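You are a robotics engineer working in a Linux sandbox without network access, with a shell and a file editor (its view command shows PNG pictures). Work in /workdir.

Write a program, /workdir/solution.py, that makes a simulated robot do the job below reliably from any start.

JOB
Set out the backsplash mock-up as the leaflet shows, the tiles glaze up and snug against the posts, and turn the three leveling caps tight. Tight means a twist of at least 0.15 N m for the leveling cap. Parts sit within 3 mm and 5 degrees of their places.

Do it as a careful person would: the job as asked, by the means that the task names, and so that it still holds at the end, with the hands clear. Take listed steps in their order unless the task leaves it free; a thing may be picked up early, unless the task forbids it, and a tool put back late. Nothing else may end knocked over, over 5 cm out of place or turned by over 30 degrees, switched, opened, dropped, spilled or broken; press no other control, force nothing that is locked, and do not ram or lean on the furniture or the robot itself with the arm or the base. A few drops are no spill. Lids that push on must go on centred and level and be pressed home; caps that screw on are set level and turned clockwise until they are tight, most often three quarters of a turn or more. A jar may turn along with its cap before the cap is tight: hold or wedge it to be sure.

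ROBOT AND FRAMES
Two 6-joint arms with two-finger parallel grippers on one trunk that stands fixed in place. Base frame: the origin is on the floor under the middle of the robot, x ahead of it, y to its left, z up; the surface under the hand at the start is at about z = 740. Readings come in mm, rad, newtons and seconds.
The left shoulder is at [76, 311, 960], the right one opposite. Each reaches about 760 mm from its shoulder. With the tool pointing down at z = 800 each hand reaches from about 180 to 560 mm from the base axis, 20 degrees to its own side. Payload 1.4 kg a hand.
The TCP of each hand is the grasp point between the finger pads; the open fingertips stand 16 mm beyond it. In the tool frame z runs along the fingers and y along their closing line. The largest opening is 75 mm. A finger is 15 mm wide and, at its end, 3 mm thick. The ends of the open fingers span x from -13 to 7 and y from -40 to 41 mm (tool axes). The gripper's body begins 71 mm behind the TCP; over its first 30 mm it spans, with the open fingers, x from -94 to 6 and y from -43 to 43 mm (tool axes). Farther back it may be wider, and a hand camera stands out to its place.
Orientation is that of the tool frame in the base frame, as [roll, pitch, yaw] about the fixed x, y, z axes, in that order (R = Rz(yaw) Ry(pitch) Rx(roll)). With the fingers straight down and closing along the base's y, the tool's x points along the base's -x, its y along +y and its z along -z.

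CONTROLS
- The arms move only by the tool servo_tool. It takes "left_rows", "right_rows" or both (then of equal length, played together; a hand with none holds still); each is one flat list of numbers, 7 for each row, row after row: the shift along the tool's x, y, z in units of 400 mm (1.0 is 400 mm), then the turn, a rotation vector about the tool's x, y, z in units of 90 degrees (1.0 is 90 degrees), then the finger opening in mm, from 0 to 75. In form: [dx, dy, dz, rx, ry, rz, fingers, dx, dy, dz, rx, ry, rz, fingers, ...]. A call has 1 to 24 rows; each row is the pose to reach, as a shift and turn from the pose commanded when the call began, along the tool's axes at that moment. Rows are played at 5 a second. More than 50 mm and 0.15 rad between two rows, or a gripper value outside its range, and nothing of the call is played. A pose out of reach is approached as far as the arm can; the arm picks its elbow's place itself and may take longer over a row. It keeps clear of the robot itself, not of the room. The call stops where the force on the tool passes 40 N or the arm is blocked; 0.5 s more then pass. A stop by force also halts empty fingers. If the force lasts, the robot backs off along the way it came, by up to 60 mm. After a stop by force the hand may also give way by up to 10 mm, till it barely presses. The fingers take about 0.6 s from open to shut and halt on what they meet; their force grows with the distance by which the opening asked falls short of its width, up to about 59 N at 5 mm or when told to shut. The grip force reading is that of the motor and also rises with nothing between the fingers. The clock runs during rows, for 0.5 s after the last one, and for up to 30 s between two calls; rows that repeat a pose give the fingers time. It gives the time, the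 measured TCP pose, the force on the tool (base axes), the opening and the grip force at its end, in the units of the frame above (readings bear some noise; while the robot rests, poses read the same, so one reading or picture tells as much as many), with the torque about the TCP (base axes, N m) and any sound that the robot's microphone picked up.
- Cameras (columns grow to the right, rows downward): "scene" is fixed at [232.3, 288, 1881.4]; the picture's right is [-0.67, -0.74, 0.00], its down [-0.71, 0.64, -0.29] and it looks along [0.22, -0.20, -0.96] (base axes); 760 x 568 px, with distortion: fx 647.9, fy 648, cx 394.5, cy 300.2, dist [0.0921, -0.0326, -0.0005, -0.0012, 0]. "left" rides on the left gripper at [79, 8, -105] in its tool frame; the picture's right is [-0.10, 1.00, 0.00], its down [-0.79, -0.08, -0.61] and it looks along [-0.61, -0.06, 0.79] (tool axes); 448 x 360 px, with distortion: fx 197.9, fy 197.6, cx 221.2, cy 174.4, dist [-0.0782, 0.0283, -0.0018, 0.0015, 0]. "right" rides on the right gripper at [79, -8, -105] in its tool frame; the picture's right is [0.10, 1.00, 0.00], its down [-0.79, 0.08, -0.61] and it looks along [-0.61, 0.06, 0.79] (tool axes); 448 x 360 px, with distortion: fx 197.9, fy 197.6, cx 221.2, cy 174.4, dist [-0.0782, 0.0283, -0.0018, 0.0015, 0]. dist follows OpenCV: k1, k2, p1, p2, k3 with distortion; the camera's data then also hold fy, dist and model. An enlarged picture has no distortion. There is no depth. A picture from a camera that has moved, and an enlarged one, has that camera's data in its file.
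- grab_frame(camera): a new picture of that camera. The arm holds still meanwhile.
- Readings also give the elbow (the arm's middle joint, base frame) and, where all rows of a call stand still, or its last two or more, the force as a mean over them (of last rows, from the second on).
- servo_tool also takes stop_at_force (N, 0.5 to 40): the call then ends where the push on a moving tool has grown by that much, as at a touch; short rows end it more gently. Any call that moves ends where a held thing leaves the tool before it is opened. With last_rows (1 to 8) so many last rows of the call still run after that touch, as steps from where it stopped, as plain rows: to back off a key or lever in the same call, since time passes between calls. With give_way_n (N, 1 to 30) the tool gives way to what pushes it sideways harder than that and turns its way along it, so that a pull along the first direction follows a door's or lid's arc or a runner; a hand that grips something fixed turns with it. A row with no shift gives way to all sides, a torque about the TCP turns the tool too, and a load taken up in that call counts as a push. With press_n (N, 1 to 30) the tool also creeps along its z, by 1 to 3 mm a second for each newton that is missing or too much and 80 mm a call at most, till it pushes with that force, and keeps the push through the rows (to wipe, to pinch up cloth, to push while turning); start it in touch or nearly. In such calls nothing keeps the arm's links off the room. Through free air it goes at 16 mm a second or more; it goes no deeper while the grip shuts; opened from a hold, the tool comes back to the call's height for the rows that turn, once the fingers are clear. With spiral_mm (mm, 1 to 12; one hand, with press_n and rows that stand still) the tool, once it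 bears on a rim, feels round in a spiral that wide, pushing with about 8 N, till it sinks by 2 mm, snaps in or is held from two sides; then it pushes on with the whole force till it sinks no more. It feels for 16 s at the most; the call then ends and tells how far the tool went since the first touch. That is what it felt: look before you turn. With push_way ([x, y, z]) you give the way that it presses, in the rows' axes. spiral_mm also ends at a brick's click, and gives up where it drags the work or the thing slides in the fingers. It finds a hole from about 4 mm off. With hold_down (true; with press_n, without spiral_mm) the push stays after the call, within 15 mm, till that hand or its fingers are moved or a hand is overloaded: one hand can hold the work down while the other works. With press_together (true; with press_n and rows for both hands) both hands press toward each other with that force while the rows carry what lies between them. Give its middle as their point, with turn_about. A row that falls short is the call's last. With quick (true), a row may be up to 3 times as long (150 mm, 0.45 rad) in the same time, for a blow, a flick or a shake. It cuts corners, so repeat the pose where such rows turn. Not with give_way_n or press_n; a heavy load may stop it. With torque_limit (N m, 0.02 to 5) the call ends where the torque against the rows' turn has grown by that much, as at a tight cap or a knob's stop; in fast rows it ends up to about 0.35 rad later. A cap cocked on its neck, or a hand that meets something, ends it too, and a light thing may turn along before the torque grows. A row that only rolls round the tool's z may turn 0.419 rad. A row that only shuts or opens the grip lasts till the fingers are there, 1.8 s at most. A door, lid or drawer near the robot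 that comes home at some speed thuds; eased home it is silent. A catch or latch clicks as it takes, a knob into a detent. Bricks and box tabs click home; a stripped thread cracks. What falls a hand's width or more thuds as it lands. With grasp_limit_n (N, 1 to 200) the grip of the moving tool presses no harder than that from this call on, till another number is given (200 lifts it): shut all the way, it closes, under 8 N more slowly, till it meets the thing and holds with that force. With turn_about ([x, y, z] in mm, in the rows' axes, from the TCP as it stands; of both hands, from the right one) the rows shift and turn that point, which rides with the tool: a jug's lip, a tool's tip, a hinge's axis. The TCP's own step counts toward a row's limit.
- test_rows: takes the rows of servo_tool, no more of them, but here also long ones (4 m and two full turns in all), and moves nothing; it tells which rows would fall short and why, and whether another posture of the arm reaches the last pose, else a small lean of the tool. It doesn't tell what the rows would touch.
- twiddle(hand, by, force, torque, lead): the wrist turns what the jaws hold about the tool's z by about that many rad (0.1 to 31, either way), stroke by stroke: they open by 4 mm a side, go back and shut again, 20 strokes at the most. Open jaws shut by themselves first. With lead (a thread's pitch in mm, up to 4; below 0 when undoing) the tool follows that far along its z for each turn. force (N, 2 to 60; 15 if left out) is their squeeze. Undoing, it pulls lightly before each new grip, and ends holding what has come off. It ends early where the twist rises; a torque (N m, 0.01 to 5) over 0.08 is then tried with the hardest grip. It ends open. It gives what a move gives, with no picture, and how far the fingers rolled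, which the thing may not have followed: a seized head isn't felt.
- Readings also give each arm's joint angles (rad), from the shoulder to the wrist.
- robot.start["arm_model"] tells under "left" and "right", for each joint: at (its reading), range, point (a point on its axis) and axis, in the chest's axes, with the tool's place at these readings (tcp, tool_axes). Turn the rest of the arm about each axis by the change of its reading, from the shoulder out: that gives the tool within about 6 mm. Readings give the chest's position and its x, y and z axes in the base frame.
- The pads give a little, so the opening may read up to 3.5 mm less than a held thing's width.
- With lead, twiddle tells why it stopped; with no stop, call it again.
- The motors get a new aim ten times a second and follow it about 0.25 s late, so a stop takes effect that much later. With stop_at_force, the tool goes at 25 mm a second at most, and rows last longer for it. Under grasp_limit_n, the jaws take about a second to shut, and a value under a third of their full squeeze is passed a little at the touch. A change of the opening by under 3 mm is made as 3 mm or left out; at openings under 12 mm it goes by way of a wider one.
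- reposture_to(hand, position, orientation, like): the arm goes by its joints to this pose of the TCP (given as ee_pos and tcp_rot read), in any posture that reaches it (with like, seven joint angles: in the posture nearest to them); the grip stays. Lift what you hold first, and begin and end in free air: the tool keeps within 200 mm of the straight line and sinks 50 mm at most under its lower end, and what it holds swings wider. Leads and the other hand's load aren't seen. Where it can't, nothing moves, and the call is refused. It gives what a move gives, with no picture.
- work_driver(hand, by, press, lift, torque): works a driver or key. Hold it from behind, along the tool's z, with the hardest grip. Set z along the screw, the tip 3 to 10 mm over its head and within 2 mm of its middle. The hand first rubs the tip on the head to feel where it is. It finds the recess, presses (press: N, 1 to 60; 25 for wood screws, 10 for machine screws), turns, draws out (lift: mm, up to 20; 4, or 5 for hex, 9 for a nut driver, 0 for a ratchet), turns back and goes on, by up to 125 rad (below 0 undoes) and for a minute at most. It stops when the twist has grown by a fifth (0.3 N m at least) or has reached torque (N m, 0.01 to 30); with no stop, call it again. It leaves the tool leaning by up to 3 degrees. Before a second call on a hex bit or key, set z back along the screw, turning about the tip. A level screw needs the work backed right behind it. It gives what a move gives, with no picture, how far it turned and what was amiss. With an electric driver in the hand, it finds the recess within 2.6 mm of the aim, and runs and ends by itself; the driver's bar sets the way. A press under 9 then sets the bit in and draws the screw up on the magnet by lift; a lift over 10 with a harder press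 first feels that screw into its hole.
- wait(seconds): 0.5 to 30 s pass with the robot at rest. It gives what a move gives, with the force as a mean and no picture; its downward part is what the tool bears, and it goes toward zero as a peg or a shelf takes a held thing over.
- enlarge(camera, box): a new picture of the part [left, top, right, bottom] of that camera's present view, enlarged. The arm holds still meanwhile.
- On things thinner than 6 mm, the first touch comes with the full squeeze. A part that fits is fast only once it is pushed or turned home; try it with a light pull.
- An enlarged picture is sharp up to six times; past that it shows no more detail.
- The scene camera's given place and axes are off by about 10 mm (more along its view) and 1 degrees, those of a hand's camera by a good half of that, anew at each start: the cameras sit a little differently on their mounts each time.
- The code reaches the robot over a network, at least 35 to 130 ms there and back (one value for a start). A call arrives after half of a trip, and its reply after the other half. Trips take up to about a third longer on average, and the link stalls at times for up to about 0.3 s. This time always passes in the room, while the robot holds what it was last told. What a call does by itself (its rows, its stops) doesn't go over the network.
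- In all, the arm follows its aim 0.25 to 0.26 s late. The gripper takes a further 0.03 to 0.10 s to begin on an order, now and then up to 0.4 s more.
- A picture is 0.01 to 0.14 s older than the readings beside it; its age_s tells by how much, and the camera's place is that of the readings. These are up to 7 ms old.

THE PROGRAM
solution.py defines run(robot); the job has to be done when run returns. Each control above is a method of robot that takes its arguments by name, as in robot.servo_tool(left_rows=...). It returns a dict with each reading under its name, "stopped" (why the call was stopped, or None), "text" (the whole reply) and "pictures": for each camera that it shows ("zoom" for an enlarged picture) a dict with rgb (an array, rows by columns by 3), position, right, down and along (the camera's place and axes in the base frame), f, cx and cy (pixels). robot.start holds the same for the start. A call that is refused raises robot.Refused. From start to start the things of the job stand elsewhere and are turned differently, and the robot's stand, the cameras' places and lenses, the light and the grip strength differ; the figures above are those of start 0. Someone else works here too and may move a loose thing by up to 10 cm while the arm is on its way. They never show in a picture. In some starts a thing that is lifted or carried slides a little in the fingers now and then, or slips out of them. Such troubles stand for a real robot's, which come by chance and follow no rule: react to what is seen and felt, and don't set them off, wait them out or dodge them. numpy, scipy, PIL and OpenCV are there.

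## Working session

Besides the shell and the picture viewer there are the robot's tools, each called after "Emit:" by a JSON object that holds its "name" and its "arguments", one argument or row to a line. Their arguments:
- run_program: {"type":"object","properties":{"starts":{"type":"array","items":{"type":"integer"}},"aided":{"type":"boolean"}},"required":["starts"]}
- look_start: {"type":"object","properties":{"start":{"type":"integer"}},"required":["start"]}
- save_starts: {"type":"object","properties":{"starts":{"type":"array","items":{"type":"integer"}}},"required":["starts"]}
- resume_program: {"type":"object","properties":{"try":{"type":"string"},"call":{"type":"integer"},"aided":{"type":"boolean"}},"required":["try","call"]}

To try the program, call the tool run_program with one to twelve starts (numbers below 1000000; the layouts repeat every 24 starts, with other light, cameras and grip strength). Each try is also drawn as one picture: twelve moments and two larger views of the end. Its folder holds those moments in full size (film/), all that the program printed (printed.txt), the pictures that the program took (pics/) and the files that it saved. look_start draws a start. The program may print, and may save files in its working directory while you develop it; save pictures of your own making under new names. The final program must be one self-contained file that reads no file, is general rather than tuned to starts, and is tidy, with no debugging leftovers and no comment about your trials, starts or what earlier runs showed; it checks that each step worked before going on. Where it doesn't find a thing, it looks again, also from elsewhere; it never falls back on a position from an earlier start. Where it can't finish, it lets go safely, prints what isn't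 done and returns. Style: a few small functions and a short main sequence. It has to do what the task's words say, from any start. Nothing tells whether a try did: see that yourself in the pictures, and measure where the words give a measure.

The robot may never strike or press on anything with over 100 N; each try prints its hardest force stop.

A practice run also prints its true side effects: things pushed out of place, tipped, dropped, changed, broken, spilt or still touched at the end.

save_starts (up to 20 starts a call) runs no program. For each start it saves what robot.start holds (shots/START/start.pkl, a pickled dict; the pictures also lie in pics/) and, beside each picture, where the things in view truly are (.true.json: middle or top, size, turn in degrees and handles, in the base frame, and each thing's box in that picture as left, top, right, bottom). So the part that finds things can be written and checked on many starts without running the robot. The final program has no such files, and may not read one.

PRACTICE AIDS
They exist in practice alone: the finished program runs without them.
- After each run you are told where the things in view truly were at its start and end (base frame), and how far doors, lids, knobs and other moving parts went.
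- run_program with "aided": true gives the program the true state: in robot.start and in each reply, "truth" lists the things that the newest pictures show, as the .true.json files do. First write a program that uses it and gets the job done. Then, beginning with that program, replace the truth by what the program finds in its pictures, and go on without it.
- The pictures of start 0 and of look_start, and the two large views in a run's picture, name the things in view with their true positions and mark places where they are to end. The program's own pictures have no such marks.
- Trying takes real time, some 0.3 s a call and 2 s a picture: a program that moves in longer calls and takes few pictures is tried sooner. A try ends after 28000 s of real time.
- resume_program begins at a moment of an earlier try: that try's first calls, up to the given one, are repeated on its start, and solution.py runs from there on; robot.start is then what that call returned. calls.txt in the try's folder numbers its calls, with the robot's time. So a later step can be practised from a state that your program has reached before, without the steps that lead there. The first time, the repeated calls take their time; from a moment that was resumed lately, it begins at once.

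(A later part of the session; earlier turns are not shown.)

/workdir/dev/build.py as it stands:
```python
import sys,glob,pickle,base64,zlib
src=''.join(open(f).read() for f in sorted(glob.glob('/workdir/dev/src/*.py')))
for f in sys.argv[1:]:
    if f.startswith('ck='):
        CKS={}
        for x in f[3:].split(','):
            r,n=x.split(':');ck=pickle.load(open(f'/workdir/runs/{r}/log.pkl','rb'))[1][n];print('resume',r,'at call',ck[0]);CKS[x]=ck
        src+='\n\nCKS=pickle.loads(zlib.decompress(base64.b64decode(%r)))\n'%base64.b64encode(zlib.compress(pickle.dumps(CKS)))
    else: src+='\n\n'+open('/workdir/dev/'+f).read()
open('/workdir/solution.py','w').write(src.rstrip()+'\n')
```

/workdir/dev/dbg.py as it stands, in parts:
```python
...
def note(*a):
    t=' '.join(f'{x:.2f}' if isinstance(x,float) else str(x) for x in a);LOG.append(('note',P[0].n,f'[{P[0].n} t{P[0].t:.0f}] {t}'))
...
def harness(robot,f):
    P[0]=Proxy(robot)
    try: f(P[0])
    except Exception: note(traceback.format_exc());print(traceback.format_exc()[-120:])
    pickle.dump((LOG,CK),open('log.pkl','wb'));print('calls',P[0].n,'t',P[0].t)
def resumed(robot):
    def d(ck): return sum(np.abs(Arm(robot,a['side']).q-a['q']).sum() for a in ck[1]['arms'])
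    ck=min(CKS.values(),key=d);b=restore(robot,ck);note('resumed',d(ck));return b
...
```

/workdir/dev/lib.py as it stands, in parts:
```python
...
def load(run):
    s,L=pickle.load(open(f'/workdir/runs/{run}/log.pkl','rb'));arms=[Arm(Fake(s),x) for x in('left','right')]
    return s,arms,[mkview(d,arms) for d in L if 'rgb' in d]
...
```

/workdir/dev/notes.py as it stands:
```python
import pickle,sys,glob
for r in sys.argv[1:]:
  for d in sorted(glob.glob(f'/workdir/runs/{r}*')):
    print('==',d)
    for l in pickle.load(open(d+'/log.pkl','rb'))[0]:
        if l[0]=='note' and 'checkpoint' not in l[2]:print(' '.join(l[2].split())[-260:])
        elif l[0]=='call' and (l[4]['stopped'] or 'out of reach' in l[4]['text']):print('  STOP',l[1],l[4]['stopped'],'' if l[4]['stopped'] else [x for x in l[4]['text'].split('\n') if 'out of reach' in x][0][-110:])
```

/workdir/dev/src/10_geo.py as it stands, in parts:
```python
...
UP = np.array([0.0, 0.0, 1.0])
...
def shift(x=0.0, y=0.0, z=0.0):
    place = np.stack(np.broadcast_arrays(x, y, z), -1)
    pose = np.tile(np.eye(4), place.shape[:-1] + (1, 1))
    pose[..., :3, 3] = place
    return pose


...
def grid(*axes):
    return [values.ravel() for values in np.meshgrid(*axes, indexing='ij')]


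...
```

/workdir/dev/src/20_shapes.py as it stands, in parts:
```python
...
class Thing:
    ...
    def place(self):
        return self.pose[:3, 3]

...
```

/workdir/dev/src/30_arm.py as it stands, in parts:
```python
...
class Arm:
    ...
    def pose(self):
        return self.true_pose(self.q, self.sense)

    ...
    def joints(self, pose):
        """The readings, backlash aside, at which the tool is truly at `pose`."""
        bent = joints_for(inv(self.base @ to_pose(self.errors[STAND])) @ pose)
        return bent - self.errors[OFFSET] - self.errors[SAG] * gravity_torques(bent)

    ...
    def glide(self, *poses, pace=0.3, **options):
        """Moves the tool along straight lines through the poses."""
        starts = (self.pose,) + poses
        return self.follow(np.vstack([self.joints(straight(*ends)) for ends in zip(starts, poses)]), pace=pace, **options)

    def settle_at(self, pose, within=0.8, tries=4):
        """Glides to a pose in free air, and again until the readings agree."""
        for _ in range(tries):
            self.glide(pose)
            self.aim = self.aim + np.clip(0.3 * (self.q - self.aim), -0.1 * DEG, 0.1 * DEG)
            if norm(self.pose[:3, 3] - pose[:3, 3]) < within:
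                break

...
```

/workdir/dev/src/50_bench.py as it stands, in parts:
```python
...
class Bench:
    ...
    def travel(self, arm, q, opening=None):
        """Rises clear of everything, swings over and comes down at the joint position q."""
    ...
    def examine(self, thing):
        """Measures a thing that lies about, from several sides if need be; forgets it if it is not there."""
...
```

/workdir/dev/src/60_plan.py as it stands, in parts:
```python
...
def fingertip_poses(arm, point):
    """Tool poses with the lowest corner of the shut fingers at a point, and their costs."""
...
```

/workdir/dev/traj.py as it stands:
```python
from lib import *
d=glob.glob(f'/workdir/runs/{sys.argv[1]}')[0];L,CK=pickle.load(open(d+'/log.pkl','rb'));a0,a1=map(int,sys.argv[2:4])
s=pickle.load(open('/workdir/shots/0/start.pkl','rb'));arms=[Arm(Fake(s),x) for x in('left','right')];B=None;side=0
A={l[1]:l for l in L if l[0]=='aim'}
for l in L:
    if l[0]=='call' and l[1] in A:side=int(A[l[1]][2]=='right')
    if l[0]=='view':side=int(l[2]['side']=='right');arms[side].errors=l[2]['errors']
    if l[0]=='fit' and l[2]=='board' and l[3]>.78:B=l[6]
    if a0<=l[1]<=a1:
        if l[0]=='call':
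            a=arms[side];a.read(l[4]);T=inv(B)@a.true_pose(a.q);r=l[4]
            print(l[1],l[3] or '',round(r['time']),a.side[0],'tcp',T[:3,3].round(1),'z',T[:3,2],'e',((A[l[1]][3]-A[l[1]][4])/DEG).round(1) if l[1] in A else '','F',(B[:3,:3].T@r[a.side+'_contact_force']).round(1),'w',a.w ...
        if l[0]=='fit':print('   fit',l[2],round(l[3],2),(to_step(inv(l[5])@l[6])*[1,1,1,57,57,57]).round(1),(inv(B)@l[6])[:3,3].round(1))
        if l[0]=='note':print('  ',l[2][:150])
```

```bash
cd /workdir/dev; cat > p8.py <<'E'
def job(robot):
    b=resumed(robot);a=b.arms[0]
    T=sorted([t for t in b.things if t.kind in('teal tile','cream tile')],key=lambda t:-norm(t.place[:2]-a.base[:2,3]))
    for n,lean,spin,N in[(0,50,20,5),(1,50,45,5),(1,50,90,5),(2,30,90,5),(2,10,90,5),(3,0,90,5),(3,30,45,5),(2,30,90,10)]:
        t=T[n];b.examine(t);point=t.place+(0,0,10);tools,c=fingertip_poses(a,point);L,S=grid(np.arange(-10,61,5),np.arange(-105,106,15))
        tool=tools[np.argmin(abs(L-lean)*10+abs(S-spin))];was=t.place
        way=-(point-a.base[:3,3])*(1,1,0);way/=norm(way)
        b.travel(a,a.joints(shift(z=30)@tool),0);a.settle_at(shift(z=4)@tool,1.5,2)
        a.glide(tool,pace=0.1,force=-1.5*UP);a.glide(tool,force=-N*UP);p0=a.pose[:3,3]
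        a.glide(shift(*25*way)@tool,pace=.25,force=.66*N*way-N*UP);p1=a.pose[:3,3];a.glide(a.pose);a.glide(shift(z=25)@a.pose)
        t.pose=shift(*12*way)@t.pose;b.examine(t);note(lean,spin,N,'finger',p1-p0,'z',p0[2]-tool[2,3],'tile',t.place-was)
def run(robot): harness(robot,job)
E
python3 build.py dbg.py ck=012_start0:stock p8.py
```

```text
resume 012_start0 at call 64
```

Emit:
{"name": "resume_program", "arguments": {
  "try": "012_start0",
  "call": 64,
  "aided": true
}}

```text
start 0: the program ran to its end; ended at 337 s after 102 calls; force stops 0; side effects: none; picture: runs/018_start0/film.png
truly, at the start (base frame, mm): tile mock-up board middle [477.0, 31.0, 769.0], turned -95.0 degrees; cream half tile middle [697.0, -362.0, 745.0], turned -111.0 degrees; teal subway tile middle [284.0, 285.0, 745.0], turned -13.0 degrees; teal subway tile middle [610.0, 473.0, 745.0], turned -100.0 degrees; cream half tile middle [477.0, -342.0, 745.0], turned -80.0 degrees; teal subway tile middle [642.0, 271.0, 745.0], turned 9.0 degrees; cream subway tile middle [499.0, 312.0, 745.0], turned -57.0 degrees; teal subway tile middle [496.0, 516.0, 745.0], turned -154.0 degrees; joint spacer middle [687.0, -270.0, 752.0], turned -119.0 degrees; joint spacer middle [308.0, -391.0, 752.0], turned 157.0 degrees; edge trim middle [307.0, -77.0, 745.0], turned -102.0 degrees; leveling cap middle [391.0, -272.0, 757.0], turned 101.0 degrees; leveling cap middle [388.0, -363.0, 757.0], turned 162.0 degrees; leveling cap middle [407.0, -437.0, 757.0], turned -70.0 degrees
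truly, at the end (base frame, mm): tile mock-up board middle [477.0, 31.0, 769.0], turned -95.0 degrees; cream half tile middle [697.0, -362.0, 745.0], turned -111.0 degrees; teal subway tile middle [284.0, 285.0, 745.0], turned -13.0 degrees; teal subway tile middle [609.0, 472.0, 745.0], turned -100.0 degrees; cream half tile middle [477.0, -342.0, 745.0], turned -80.0 degrees; teal subway tile middle [642.0, 271.0, 745.0], turned 9.0 degrees; cream subway tile middle [444.0, 306.0, 745.0], turned -59.0 degrees; teal subway tile middle [420.0, 473.0, 745.0], turned -155.0 degrees; joint spacer middle [687.0, -270.0, 752.0], turned -119.0 degrees; joint spacer middle [308.0, -391.0, 752.0], turned 157.0 degrees; edge trim middle [307.0, -77.0, 745.0], turned -102.0 degrees; leveling cap middle [391.0, -272.0, 757.0], turned 101.0 degrees; leveling cap middle [388.0, -363.0, 757.0], turned 162.0 degrees; leveling cap middle [407.0, -437.0, 757.0], turned -70.0 degrees
calls 166 t 336.4
```

```bash
cd /workdir/dev; python3 notes.py 018 | grep -v examine
```

```text
== /workdir/runs/018_start0
[64 t0] resumed 0.01
[76 t146] 50 20 5 finger [-30.2 1.7 -0.3] z -3.95 tile [-0.2 0.7 -0.3]
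[88 t170] 50 45 5 finger [-34. -14.6 -9.9] z -3.67 tile [-0.1 0.7 0.1]
[100 t196] 50 90 5 finger [-25.5 -12.9 -0.9] z -2.83 tile [-0.1 -1.2 0.4]
[112 t222] 30 90 5 finger [-25. -13.5 -0.5] z -2.95 tile [-22.4 -13.7 0.3]
[126 t251] 10 90 5 finger [-28.6 -13.9 -0.3] z -3.39 tile [-26.7 -13.5 -0.5]
[138 t278] 0 90 5 finger [-31.9 -4.3 0.2] z -2.40 tile [-29.5 -3.2 -0.3]
[150 t300] 30 45 5 finger [-27.6 -1.4 -0.7] z -2.40 tile [-25.7 -3. -0. ]
  STOP 158 stopped in row 10 (left hand): the arm was blocked (hand on something outside); the commanded pose is now the measured one 
[166 t336] 30 90 10 finger [-18.5 -13.6 5.4] z -3.76 tile [-10.8 -5.3 0. ]
```

```bash
cd /workdir/dev; python3 traj.py 018_start0 64 112 | cut -c1-200
```

```text
   [64 t0] resumed 0.01Traceback (most recent call last):
    m, n = a.shape[-2:]
    ^^^^
ValueError: not enough values to unpack (expected 2, got 0)

During handling of the above exception, another exception occurred:

Traceback (most recent call last):
  File "/workdir/dev/traj.py", line 11, in <module>
    a=arms[side];a.read(l[4]);T=inv(B)@a.true_pose(a.q);r=l[4]
                                ~~~^^^
numpy.linalg.LinAlgError: 0-dimensional array given. Array must be at least two-dimensional
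```

View /workdir/runs/018_start0/film.png

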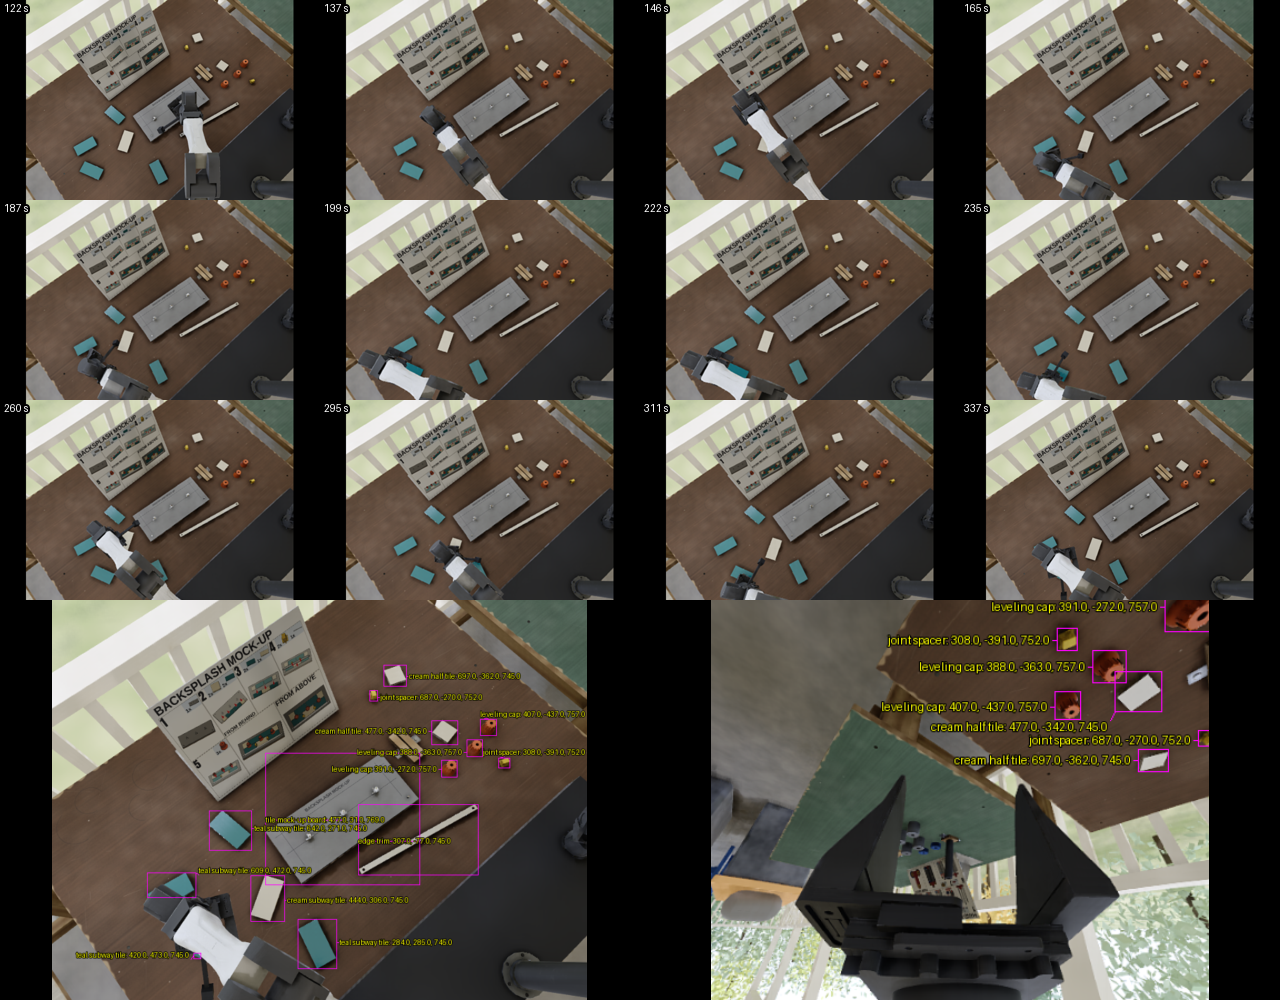

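```bash
cd /workdir/dev; sed -i 's/;B=None;side=0/;B=shift(z=740);side=0/' traj.py; python3 traj.py 018_start0 64 112 | grep -v fit | cut -c1-200; python3 - <<'E'
import pickle
L=pickle.load(open('/workdir/runs/018_start0/log.pkl','rb'))[0]
print([l for l in L if l[0]=='call' and l[1]==158][0][4]['text'][:1200])
E
```

```text
   [64 t0] resumed 0.01
65  127 l tcp [621.2 271.   69.7] z [ 0.43 -0.02 -0.9 ] e [ 0.2 -0.1  0.   0.2 -0.1  0. ] F [ 7.2 -0.4  0.3] w 75.0 q3 -0.66 
67  130 l tcp [640.9 276.5  58.3] z [ 0.77 -0.03 -0.64] e [ 0.1  0.3 -0.1 -0.  -0.1  0. ] F [-2.2 -0.1  2.5] w 0.0 q3 0.00 
68  132 l tcp [638.5 275.5  29.9] z [ 0.76 -0.03 -0.65] e [ 0.2  0.3 -0.5 -0.1 -0.1  0.1] F [ 1.2  0.2 -0.6] w 0.0 q3 0.02 
69  134 l tcp [642.2 277.9  31.6] z [ 0.77 -0.03 -0.64] e [-0.1  0.   0.1  0.1  0.3 -0.2] F [ 3.2 -1.3 -0.6] w 0.0 q3 0.01 
70  135 l tcp [638.2 276.1  23.7] z [ 0.76 -0.03 -0.65] e [ 0.   0.6 -0.2  1.6  0.1  0.1] F [-2.   0.7  0.7] w 0.0 q3 0.02 
71  137 l tcp [637.2 277.1  22.6] z [ 0.76 -0.03 -0.65] e [-0.1  2.   0.9  4.1  0.3  0.2] F [-0.2 -0.6  5.1] w 0.0 q3 0.01 
72  140 l tcp [606.6 278.4  22.2] z [ 0.74 -0.03 -0.67] e [-0.2  3.   1.2  6.7  0.3  0.3] F [-2.8  0.3  7.2] w 0.0 q3 0.17 
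73  142 l tcp [608.5 278.6  24.3] z [ 0.75 -0.03 -0.66] e [-0.   0.1 -0.1  0.6 -0.1  0. ] F [-0.5 -1.1 -0.2] w 0.0 q3 0.17 
74  144 l tcp [608.2 278.8  46.3] z [ 0.75 -0.03 -0.66] e [ 0.  -0.4  0.1 -0.  -0.1  0. ] F [-1.4 -0.6 -0.4] w 0.0 q3 0.17 
75  146 l tcp [621.5 275.4  83. ] z [ 0.47 -0.02 -0.88] e [-0.1  0.2  0.1 -0.2 -0.1 -0.1] F [-2.6  0.1 -0.3] w 75.0 q3 -0.55 
   [76 t146] examine teal tile True [648.5 277. ] vs exp [11.7 -1.7  0.2]
   [76 t146] 50 20 5 finger [-30.2   1.7  -0.3] z -3.95 tile [-0.2  0.7 -0.3]
77  149 l tcp [598.  472.8  80.3] z [ 0.45  0.15 -0.88] e [ 0.  -0.4  0.9 -0.4 -0.3  0.2] F [ 3.9  0.7 -0.6] w 75.0 q3 -0.58 
79  153 l tcp [601.6 478.8  54.8] z [ 0.73  0.23 -0.64] e [-0.2  0.3 -1.1  0.9  0.2 -0. ] F [-3.5 -0.5  1.6] w 0.0 q3 0.11 
80  155 l tcp [602.3 476.6  27.7] z [ 0.73  0.23 -0.65] e [-0.1  0.1 -0.7  0.3  0.2  0. ] F [ 1.4  2.  -1.3] w 0.0 q3 0.11 
81  156 l tcp [603.9 477.1  29.5] z [ 0.73  0.23 -0.65] e [-0.1  0.1 -0.4  0.   0.1  0. ] F [ 0.5  1.3 -0.3] w 0.0 q3 0.10 
82  158 l tcp [604.2 478.1  24.4] z [ 0.72  0.23 -0.65] e [-0.1  0.5  0.7  0.6  0.   0.1] F [ 3.2  1.2 -0.9] w 0.0 q3 0.09 
83  160 l tcp [603.  476.7  22.4] z [ 0.72  0.23 -0.65] e [-0.1  1.8  1.2  4.3  0.7  0.7] F [-3.  -1.9  5.8] w 0.0 q3 0.09 
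84  162 l tcp [568.4 463.9  12.6] z [ 0.69  0.21 -0.69] e [0.1 2.1 1.6 5.1 0.7 0.9] F [-3.3 -0.6  8.8] w 0.0 q3 0.24 
85  165 l tcp [570.1 463.3  14.7] z [ 0.69  0.21 -0.69] e [ 0.1  0.1  0.1  0.1  0.2 -0. ] F [-1.1  0.6  1.2] w 0.0 q3 0.24 
86  167 l tcp [566.7 462.5  34.7] z [ 0.69  0.2  -0.7 ] e [-0.1 -0.3 -0.4 -0.1  0.1  0. ] F [-1.3 -1.3 -0.7] w 0.0 q3 0.25 
87  170 l tcp [588.5 466.8  82.6] z [ 0.45  0.15 -0.88] e [ 0.   0.3 -0.2  0.2 -0.3  0. ] F [ 5.9  2.9 -0.8] w 74.7 q3 -0.47 
   [88 t170] examine teal tile True [613.7 478.2] vs exp [  6.2 -10.5   0.2]
   [88 t170] 50 45 5 finger [-34.  -14.6  -9.9] z -3.67 tile [-0.1  0.7  0.1]
89  172 l tcp [600.3 471.7  81.8] z [ 0.45  0.15 -0.88] e [ 0.   0.2 -0.2  0.4 -0.1 -0. ] F [-0.2 -0.1  0.3] w 74.7 q3 -0.59 
91  177 l tcp [603.3 476.5  51.9] z [ 0.73  0.24 -0.64] e [ 0.1 -0.2  0.3 -0.2 -0.1  0.3] F [ 0.2 -0.9  0.3] w 0.0 q3 0.21 
92  180 l tcp [604.3 477.1  29.1] z [ 0.73  0.24 -0.64] e [ 0.1  0.2  0.3 -0.3 -0.2 -0. ] F [ 0.2 -0.2  0.6] w 0.0 q3 0.20 
93  181 l tcp [600.2 476.4  23.5] z [ 0.72  0.23 -0.65] e [-0.  -0.1 -0.3 -0.1 -0.  -0. ] F [-1.7 -1.1 -0.6] w 0.0 q3 0.21 
94  183 l tcp [602.3 477.2  21.1] z [ 0.73  0.23 -0.65] e [-0.   0.4  0.6  1.2  0.4  0.3] F [ 0.5 -0.3  0.8] w 0.0 q3 0.20 
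95  184 l tcp [600.9 477.1  19.7] z [ 0.73  0.24 -0.65] e [-0.1  1.7  1.   5.5  1.   0.8] F [1.1 0.7 4.6] w 0.0 q3 0.21 
96  187 l tcp [575.2 464.4  18.8] z [ 0.72  0.22 -0.66] e [0.1 2.4 1.7 7.8 1.5 1.2] F [-0.1 -0.3  7.5] w 0.0 q3 0.35 
97  189 l tcp [577.6 463.3  21.5] z [ 0.73  0.21 -0.65] e [0.2 0.1 0.1 0.4 0.1 0.1] F [ 1.  -0.3  2.1] w 0.0 q3 0.35 
98  191 l tcp [576.7 464.5  42.9] z [ 0.73  0.21 -0.65] e [-0.2 -0.6  0.1  0.2  0.1  0. ] F [-2.8 -1.9  0.9] w 0.0 q3 0.35 
99  196 l tcp [587.8 467.6  82.1] z [ 0.45  0.15 -0.88] e [ 0.   0.1  0.2 -0.3 -0.2 -0.2] F [ 5.5  2.2 -0.2] w 74.7 q3 -0.47 
   [100 t196] examine teal tile True [613.  477.5] vs exp [  4.3 -10.7  -0.2]
   [100 t196] 50 90 5 finger [-25.5 -12.9  -0.9] z -2.83 tile [-0.1 -1.2  0.4]
101  199 l tcp [505.  522.1  80.8] z [ 0.19  0.09 -0.98] e [ 0.   0.3 -0.6  0.3  0.   0.4] F [-0.7 -0.5 -0.3] w 74.7 q3 -0.60 
103  204 l tcp [493.1 519.5  57.1] z [ 0.45  0.23 -0.86] e [ 0.1  0.1 -0.1  0.2 -0.1 -0.1] F [ 1.6  1.  -0.1] w 0.0 q3 0.32 
104  206 l tcp [490.8 519.4  28.3] z [ 0.44  0.22 -0.87] e [-0.1 -0.2  0.  -0.4 -0.   0.1] F [-1.8 -1.9  0.1] w 0.0 q3 0.33 
105  207 l tcp [493.1 518.   29.2] z [ 0.44  0.22 -0.87] e [ 0.1 -0.2  0.  -0.1 -0.  -0. ] F [-4.7 -2.2  0.6] w 0.0 q3 0.33 
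106  209 l tcp [490.9 518.2  24.5] z [ 0.44  0.22 -0.87] e [0.  0.5 0.1 0.8 0.2 0.3] F [-2.  -0.5  1.7] w 0.0 q3 0.34 
107  211 l tcp [490.4 518.2  23.5] z [ 0.43  0.22 -0.87] e [0.1 1.5 1.1 2.5 0.9 0.3] F [0.4 0.8 3.5] w 0.0 q3 0.33 
108  213 l tcp [465.1 504.7  23. ] z [ 0.43  0.21 -0.88] e [-0.   2.1  1.4  6.8  1.3  0.9] F [ 0.2 -0.2  5.6] w 0.0 q3 0.47 
109  215 l tcp [467.  505.2  24.7] z [ 0.44  0.21 -0.87] e [-0.   0.1  0.1  0.2  0.3 -0.1] F [0.9 1.6 0.8] w 0.0 q3 0.47 
110  217 l tcp [469.3 505.6  50.8] z [ 0.45  0.22 -0.87] e [ 0.1 -0.   0.1  0.4  0.1  0.1] F [2.  1.3 1.1] w 0.0 q3 0.45 
111  222 l tcp [497.7 518.3  83.7] z [ 0.19  0.1  -0.98] e [-0.1 -0.2  0.6  0.  -0.2 -0.1] F [7.  4.4 0.2] w 74.7 q3 -0.50 
   [112 t222] examine teal tile True [476.6 507.1] vs exp [-14.2  -2.3  -0.4]
   [112 t222] 30 90 5 finger [-25.  -13.5  -0.5] z -2.95 tile [-22.4 -13.7   0.3]
time: 319.2
left_ee_pos: [417.2, 467.9, 763.3]
left_tcp_rot: [-2.645, 0.005, -1.161]
left_contact_force: [1.4, 1.2, 0.8]
left_ft_torque: [0.03, -0.1, -0.01]
left_width: 0.0
left_grip_force: 31.4
left_joint angles: [-0.583, 0.522, 0.0, 2.302, -0.173, 1.492, 1.415]
left_elbow: [185.9, 383.0, 1189.0]
right_ee_pos: [205.3, -478.0, 1026.2]
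right_tcp_rot: [-3.14, 0.244, 2.241]
right_contact_force: [-0.9, 1.6, -1.5]
right_ft_torque: [-0.03, -0.02, 0.04]
right_width: 75.0
right_grip_force: 0.1
right_joint angles: [-0.883, -0.201, 0.0, 1.806, 1.292, 1.578, 0.016]
right_elbow: [38.9, -275.0, 1219.1]
left joints allow a turn about the tool's z of: [3.665, -0.524]
chest position: [-0.1, 0.2, 960.0]
chest axes: [[1.0, 0.0, 0.0], [0.0, 1.0, 0.0], [0.0, 0.0, 1.0]]
stops so far: 1
stopped in row 10 (left hand): the arm was blocked (hand on something outside); the commanded pose is now the measured one
```

```bash
cd /workdir/dev; sed -i 's/for n,lean,spin,N in\[.*\]:/for n,lean,spin,N in[(0,50,0,5),(0,45,0,5),(0,45,90,5),(0,45,-90,5),(0,40,90,5),(0,40,-105,5),(1,35,90,5),(0,45,45,5),(0,40,45,5),(0,40,0,5),(2,50,0,5),(2,45,90,5)]:/; s/25\*way/15*way/; s/12\*way/7*way/' p8.py; python3 build.py dbg.py ck=012_start0:stock p8.py
```

```text
resume 012_start0 at call 64
```

Emit:
{"name": "resume_program", "arguments": {
  "try": "012_start0",
  "call": 64,
  "aided": true
}}

```text
start 0: the program ran to its end; ended at 415 s after 145 calls; force stops 0; side effects: none; picture: runs/019_start0/film.png
truly, at the start (base frame, mm): tile mock-up board middle [477.0, 31.0, 769.0], turned -95.0 degrees; cream half tile middle [697.0, -362.0, 745.0], turned -111.0 degrees; teal subway tile middle [284.0, 285.0, 745.0], turned -13.0 degrees; teal subway tile middle [610.0, 473.0, 745.0], turned -100.0 degrees; cream half tile middle [477.0, -342.0, 745.0], turned -80.0 degrees; teal subway tile middle [642.0, 271.0, 745.0], turned 9.0 degrees; cream subway tile middle [499.0, 312.0, 745.0], turned -57.0 degrees; teal subway tile middle [496.0, 516.0, 745.0], turned -154.0 degrees; joint spacer middle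 [687.0, -270.0, 752.0], turned -119.0 degrees; joint spacer middle [308.0, -391.0, 752.0], turned 157.0 degrees; edge trim middle [307.0, -77.0, 745.0], turned -102.0 degrees; leveling cap middle [391.0, -272.0, 757.0], turned 101.0 degrees; leveling cap middle [388.0, -363.0, 757.0], turned 162.0 degrees; leveling cap middle [407.0, -437.0, 757.0], turned -70.0 degrees
truly, at the end (base frame, mm): tile mock-up board middle [477.0, 31.0, 769.0], turned -95.0 degrees; cream half tile middle [697.0, -362.0, 745.0], turned -111.0 degrees; teal subway tile middle [284.0, 285.0, 745.0], turned -13.0 degrees; teal subway tile middle [597.0, 467.0, 745.0], turned -100.0 degrees; cream half tile middle [477.0, -342.0, 745.0], turned -80.0 degrees; teal subway tile middle [552.0, 275.0, 745.0], turned 8.0 degrees; cream subway tile middle [472.0, 310.0, 745.0], turned -83.0 degrees; teal subway tile middle [481.0, 507.0, 745.0], turned -154.0 degrees; joint spacer middle [687.0, -270.0, 752.0], turned -119.0 degrees; joint spacer middle [308.0, -391.0, 752.0], turned 157.0 degrees; edge trim middle [307.0, -77.0, 745.0], turned -102.0 degrees; leveling cap middle [391.0, -272.0, 757.0], turned 101.0 degrees; leveling cap middle [388.0, -363.0, 757.0], turned 162.0 degrees; leveling cap middle [407.0, -437.0, 757.0], turned -70.0 degrees
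calls 209 t 415.2
```

```bash
cd /workdir/dev; python3 notes.py 019 | grep -v examine
```

```text
== /workdir/runs/019_start0
[64 t0] resumed 0.01
[76 t146] 50 0 5 finger [-19.7 0.3 -0.5] z -3.58 tile [-0.2 0.2 -0.4]
[88 t167] 45 0 5 finger [-14.6 0.5 -0.6] z -3.61 tile [-12.6 0.3 -0. ]
[100 t193] 45 90 5 finger [-15.8 -1.2 -0.7] z -3.21 tile [-13.1 -1. -0. ]
[113 t222] 45 -90 5 finger [-17.4 0.8 -0.7] z -3.77 tile [-15.1 2.4 1.1]
[125 t248] 40 90 5 finger [-16.9 -2.1 -0.3] z -3.19 tile [-10.1 -1.8 -0.3]
[138 t275] 40 -105 5 finger [-15.8 1.8 -0.6] z -3.05 tile [-8.8 2.2 0.4]
[150 t302] 35 90 5 finger [-14.1 -6.2 -0.9] z -2.21 tile [-13.2 -5.3 0.4]
[162 t326] 45 45 5 finger [-15.5 1.7 -0.5] z -3.31 tile [-9.2 -1.4 0.3]
[174 t348] 40 45 5 finger [-17.1 0.4 -0.4] z -3.11 tile [-9.8 -0.1 0.1]
[186 t369] 40 0 5 finger [-17.9 1.5 -0.6] z -2.85 tile [-10.7 0.6 0.1]
[198 t391] 50 0 5 finger [-18. -9.3 -0.5] z -3.61 tile [-0.8 1. 0.1]
[209 t415] 45 90 5 finger [-16.3 -9.1 -0.6] z -3.01 tile [-14.6 -8.6 -0. ]
```

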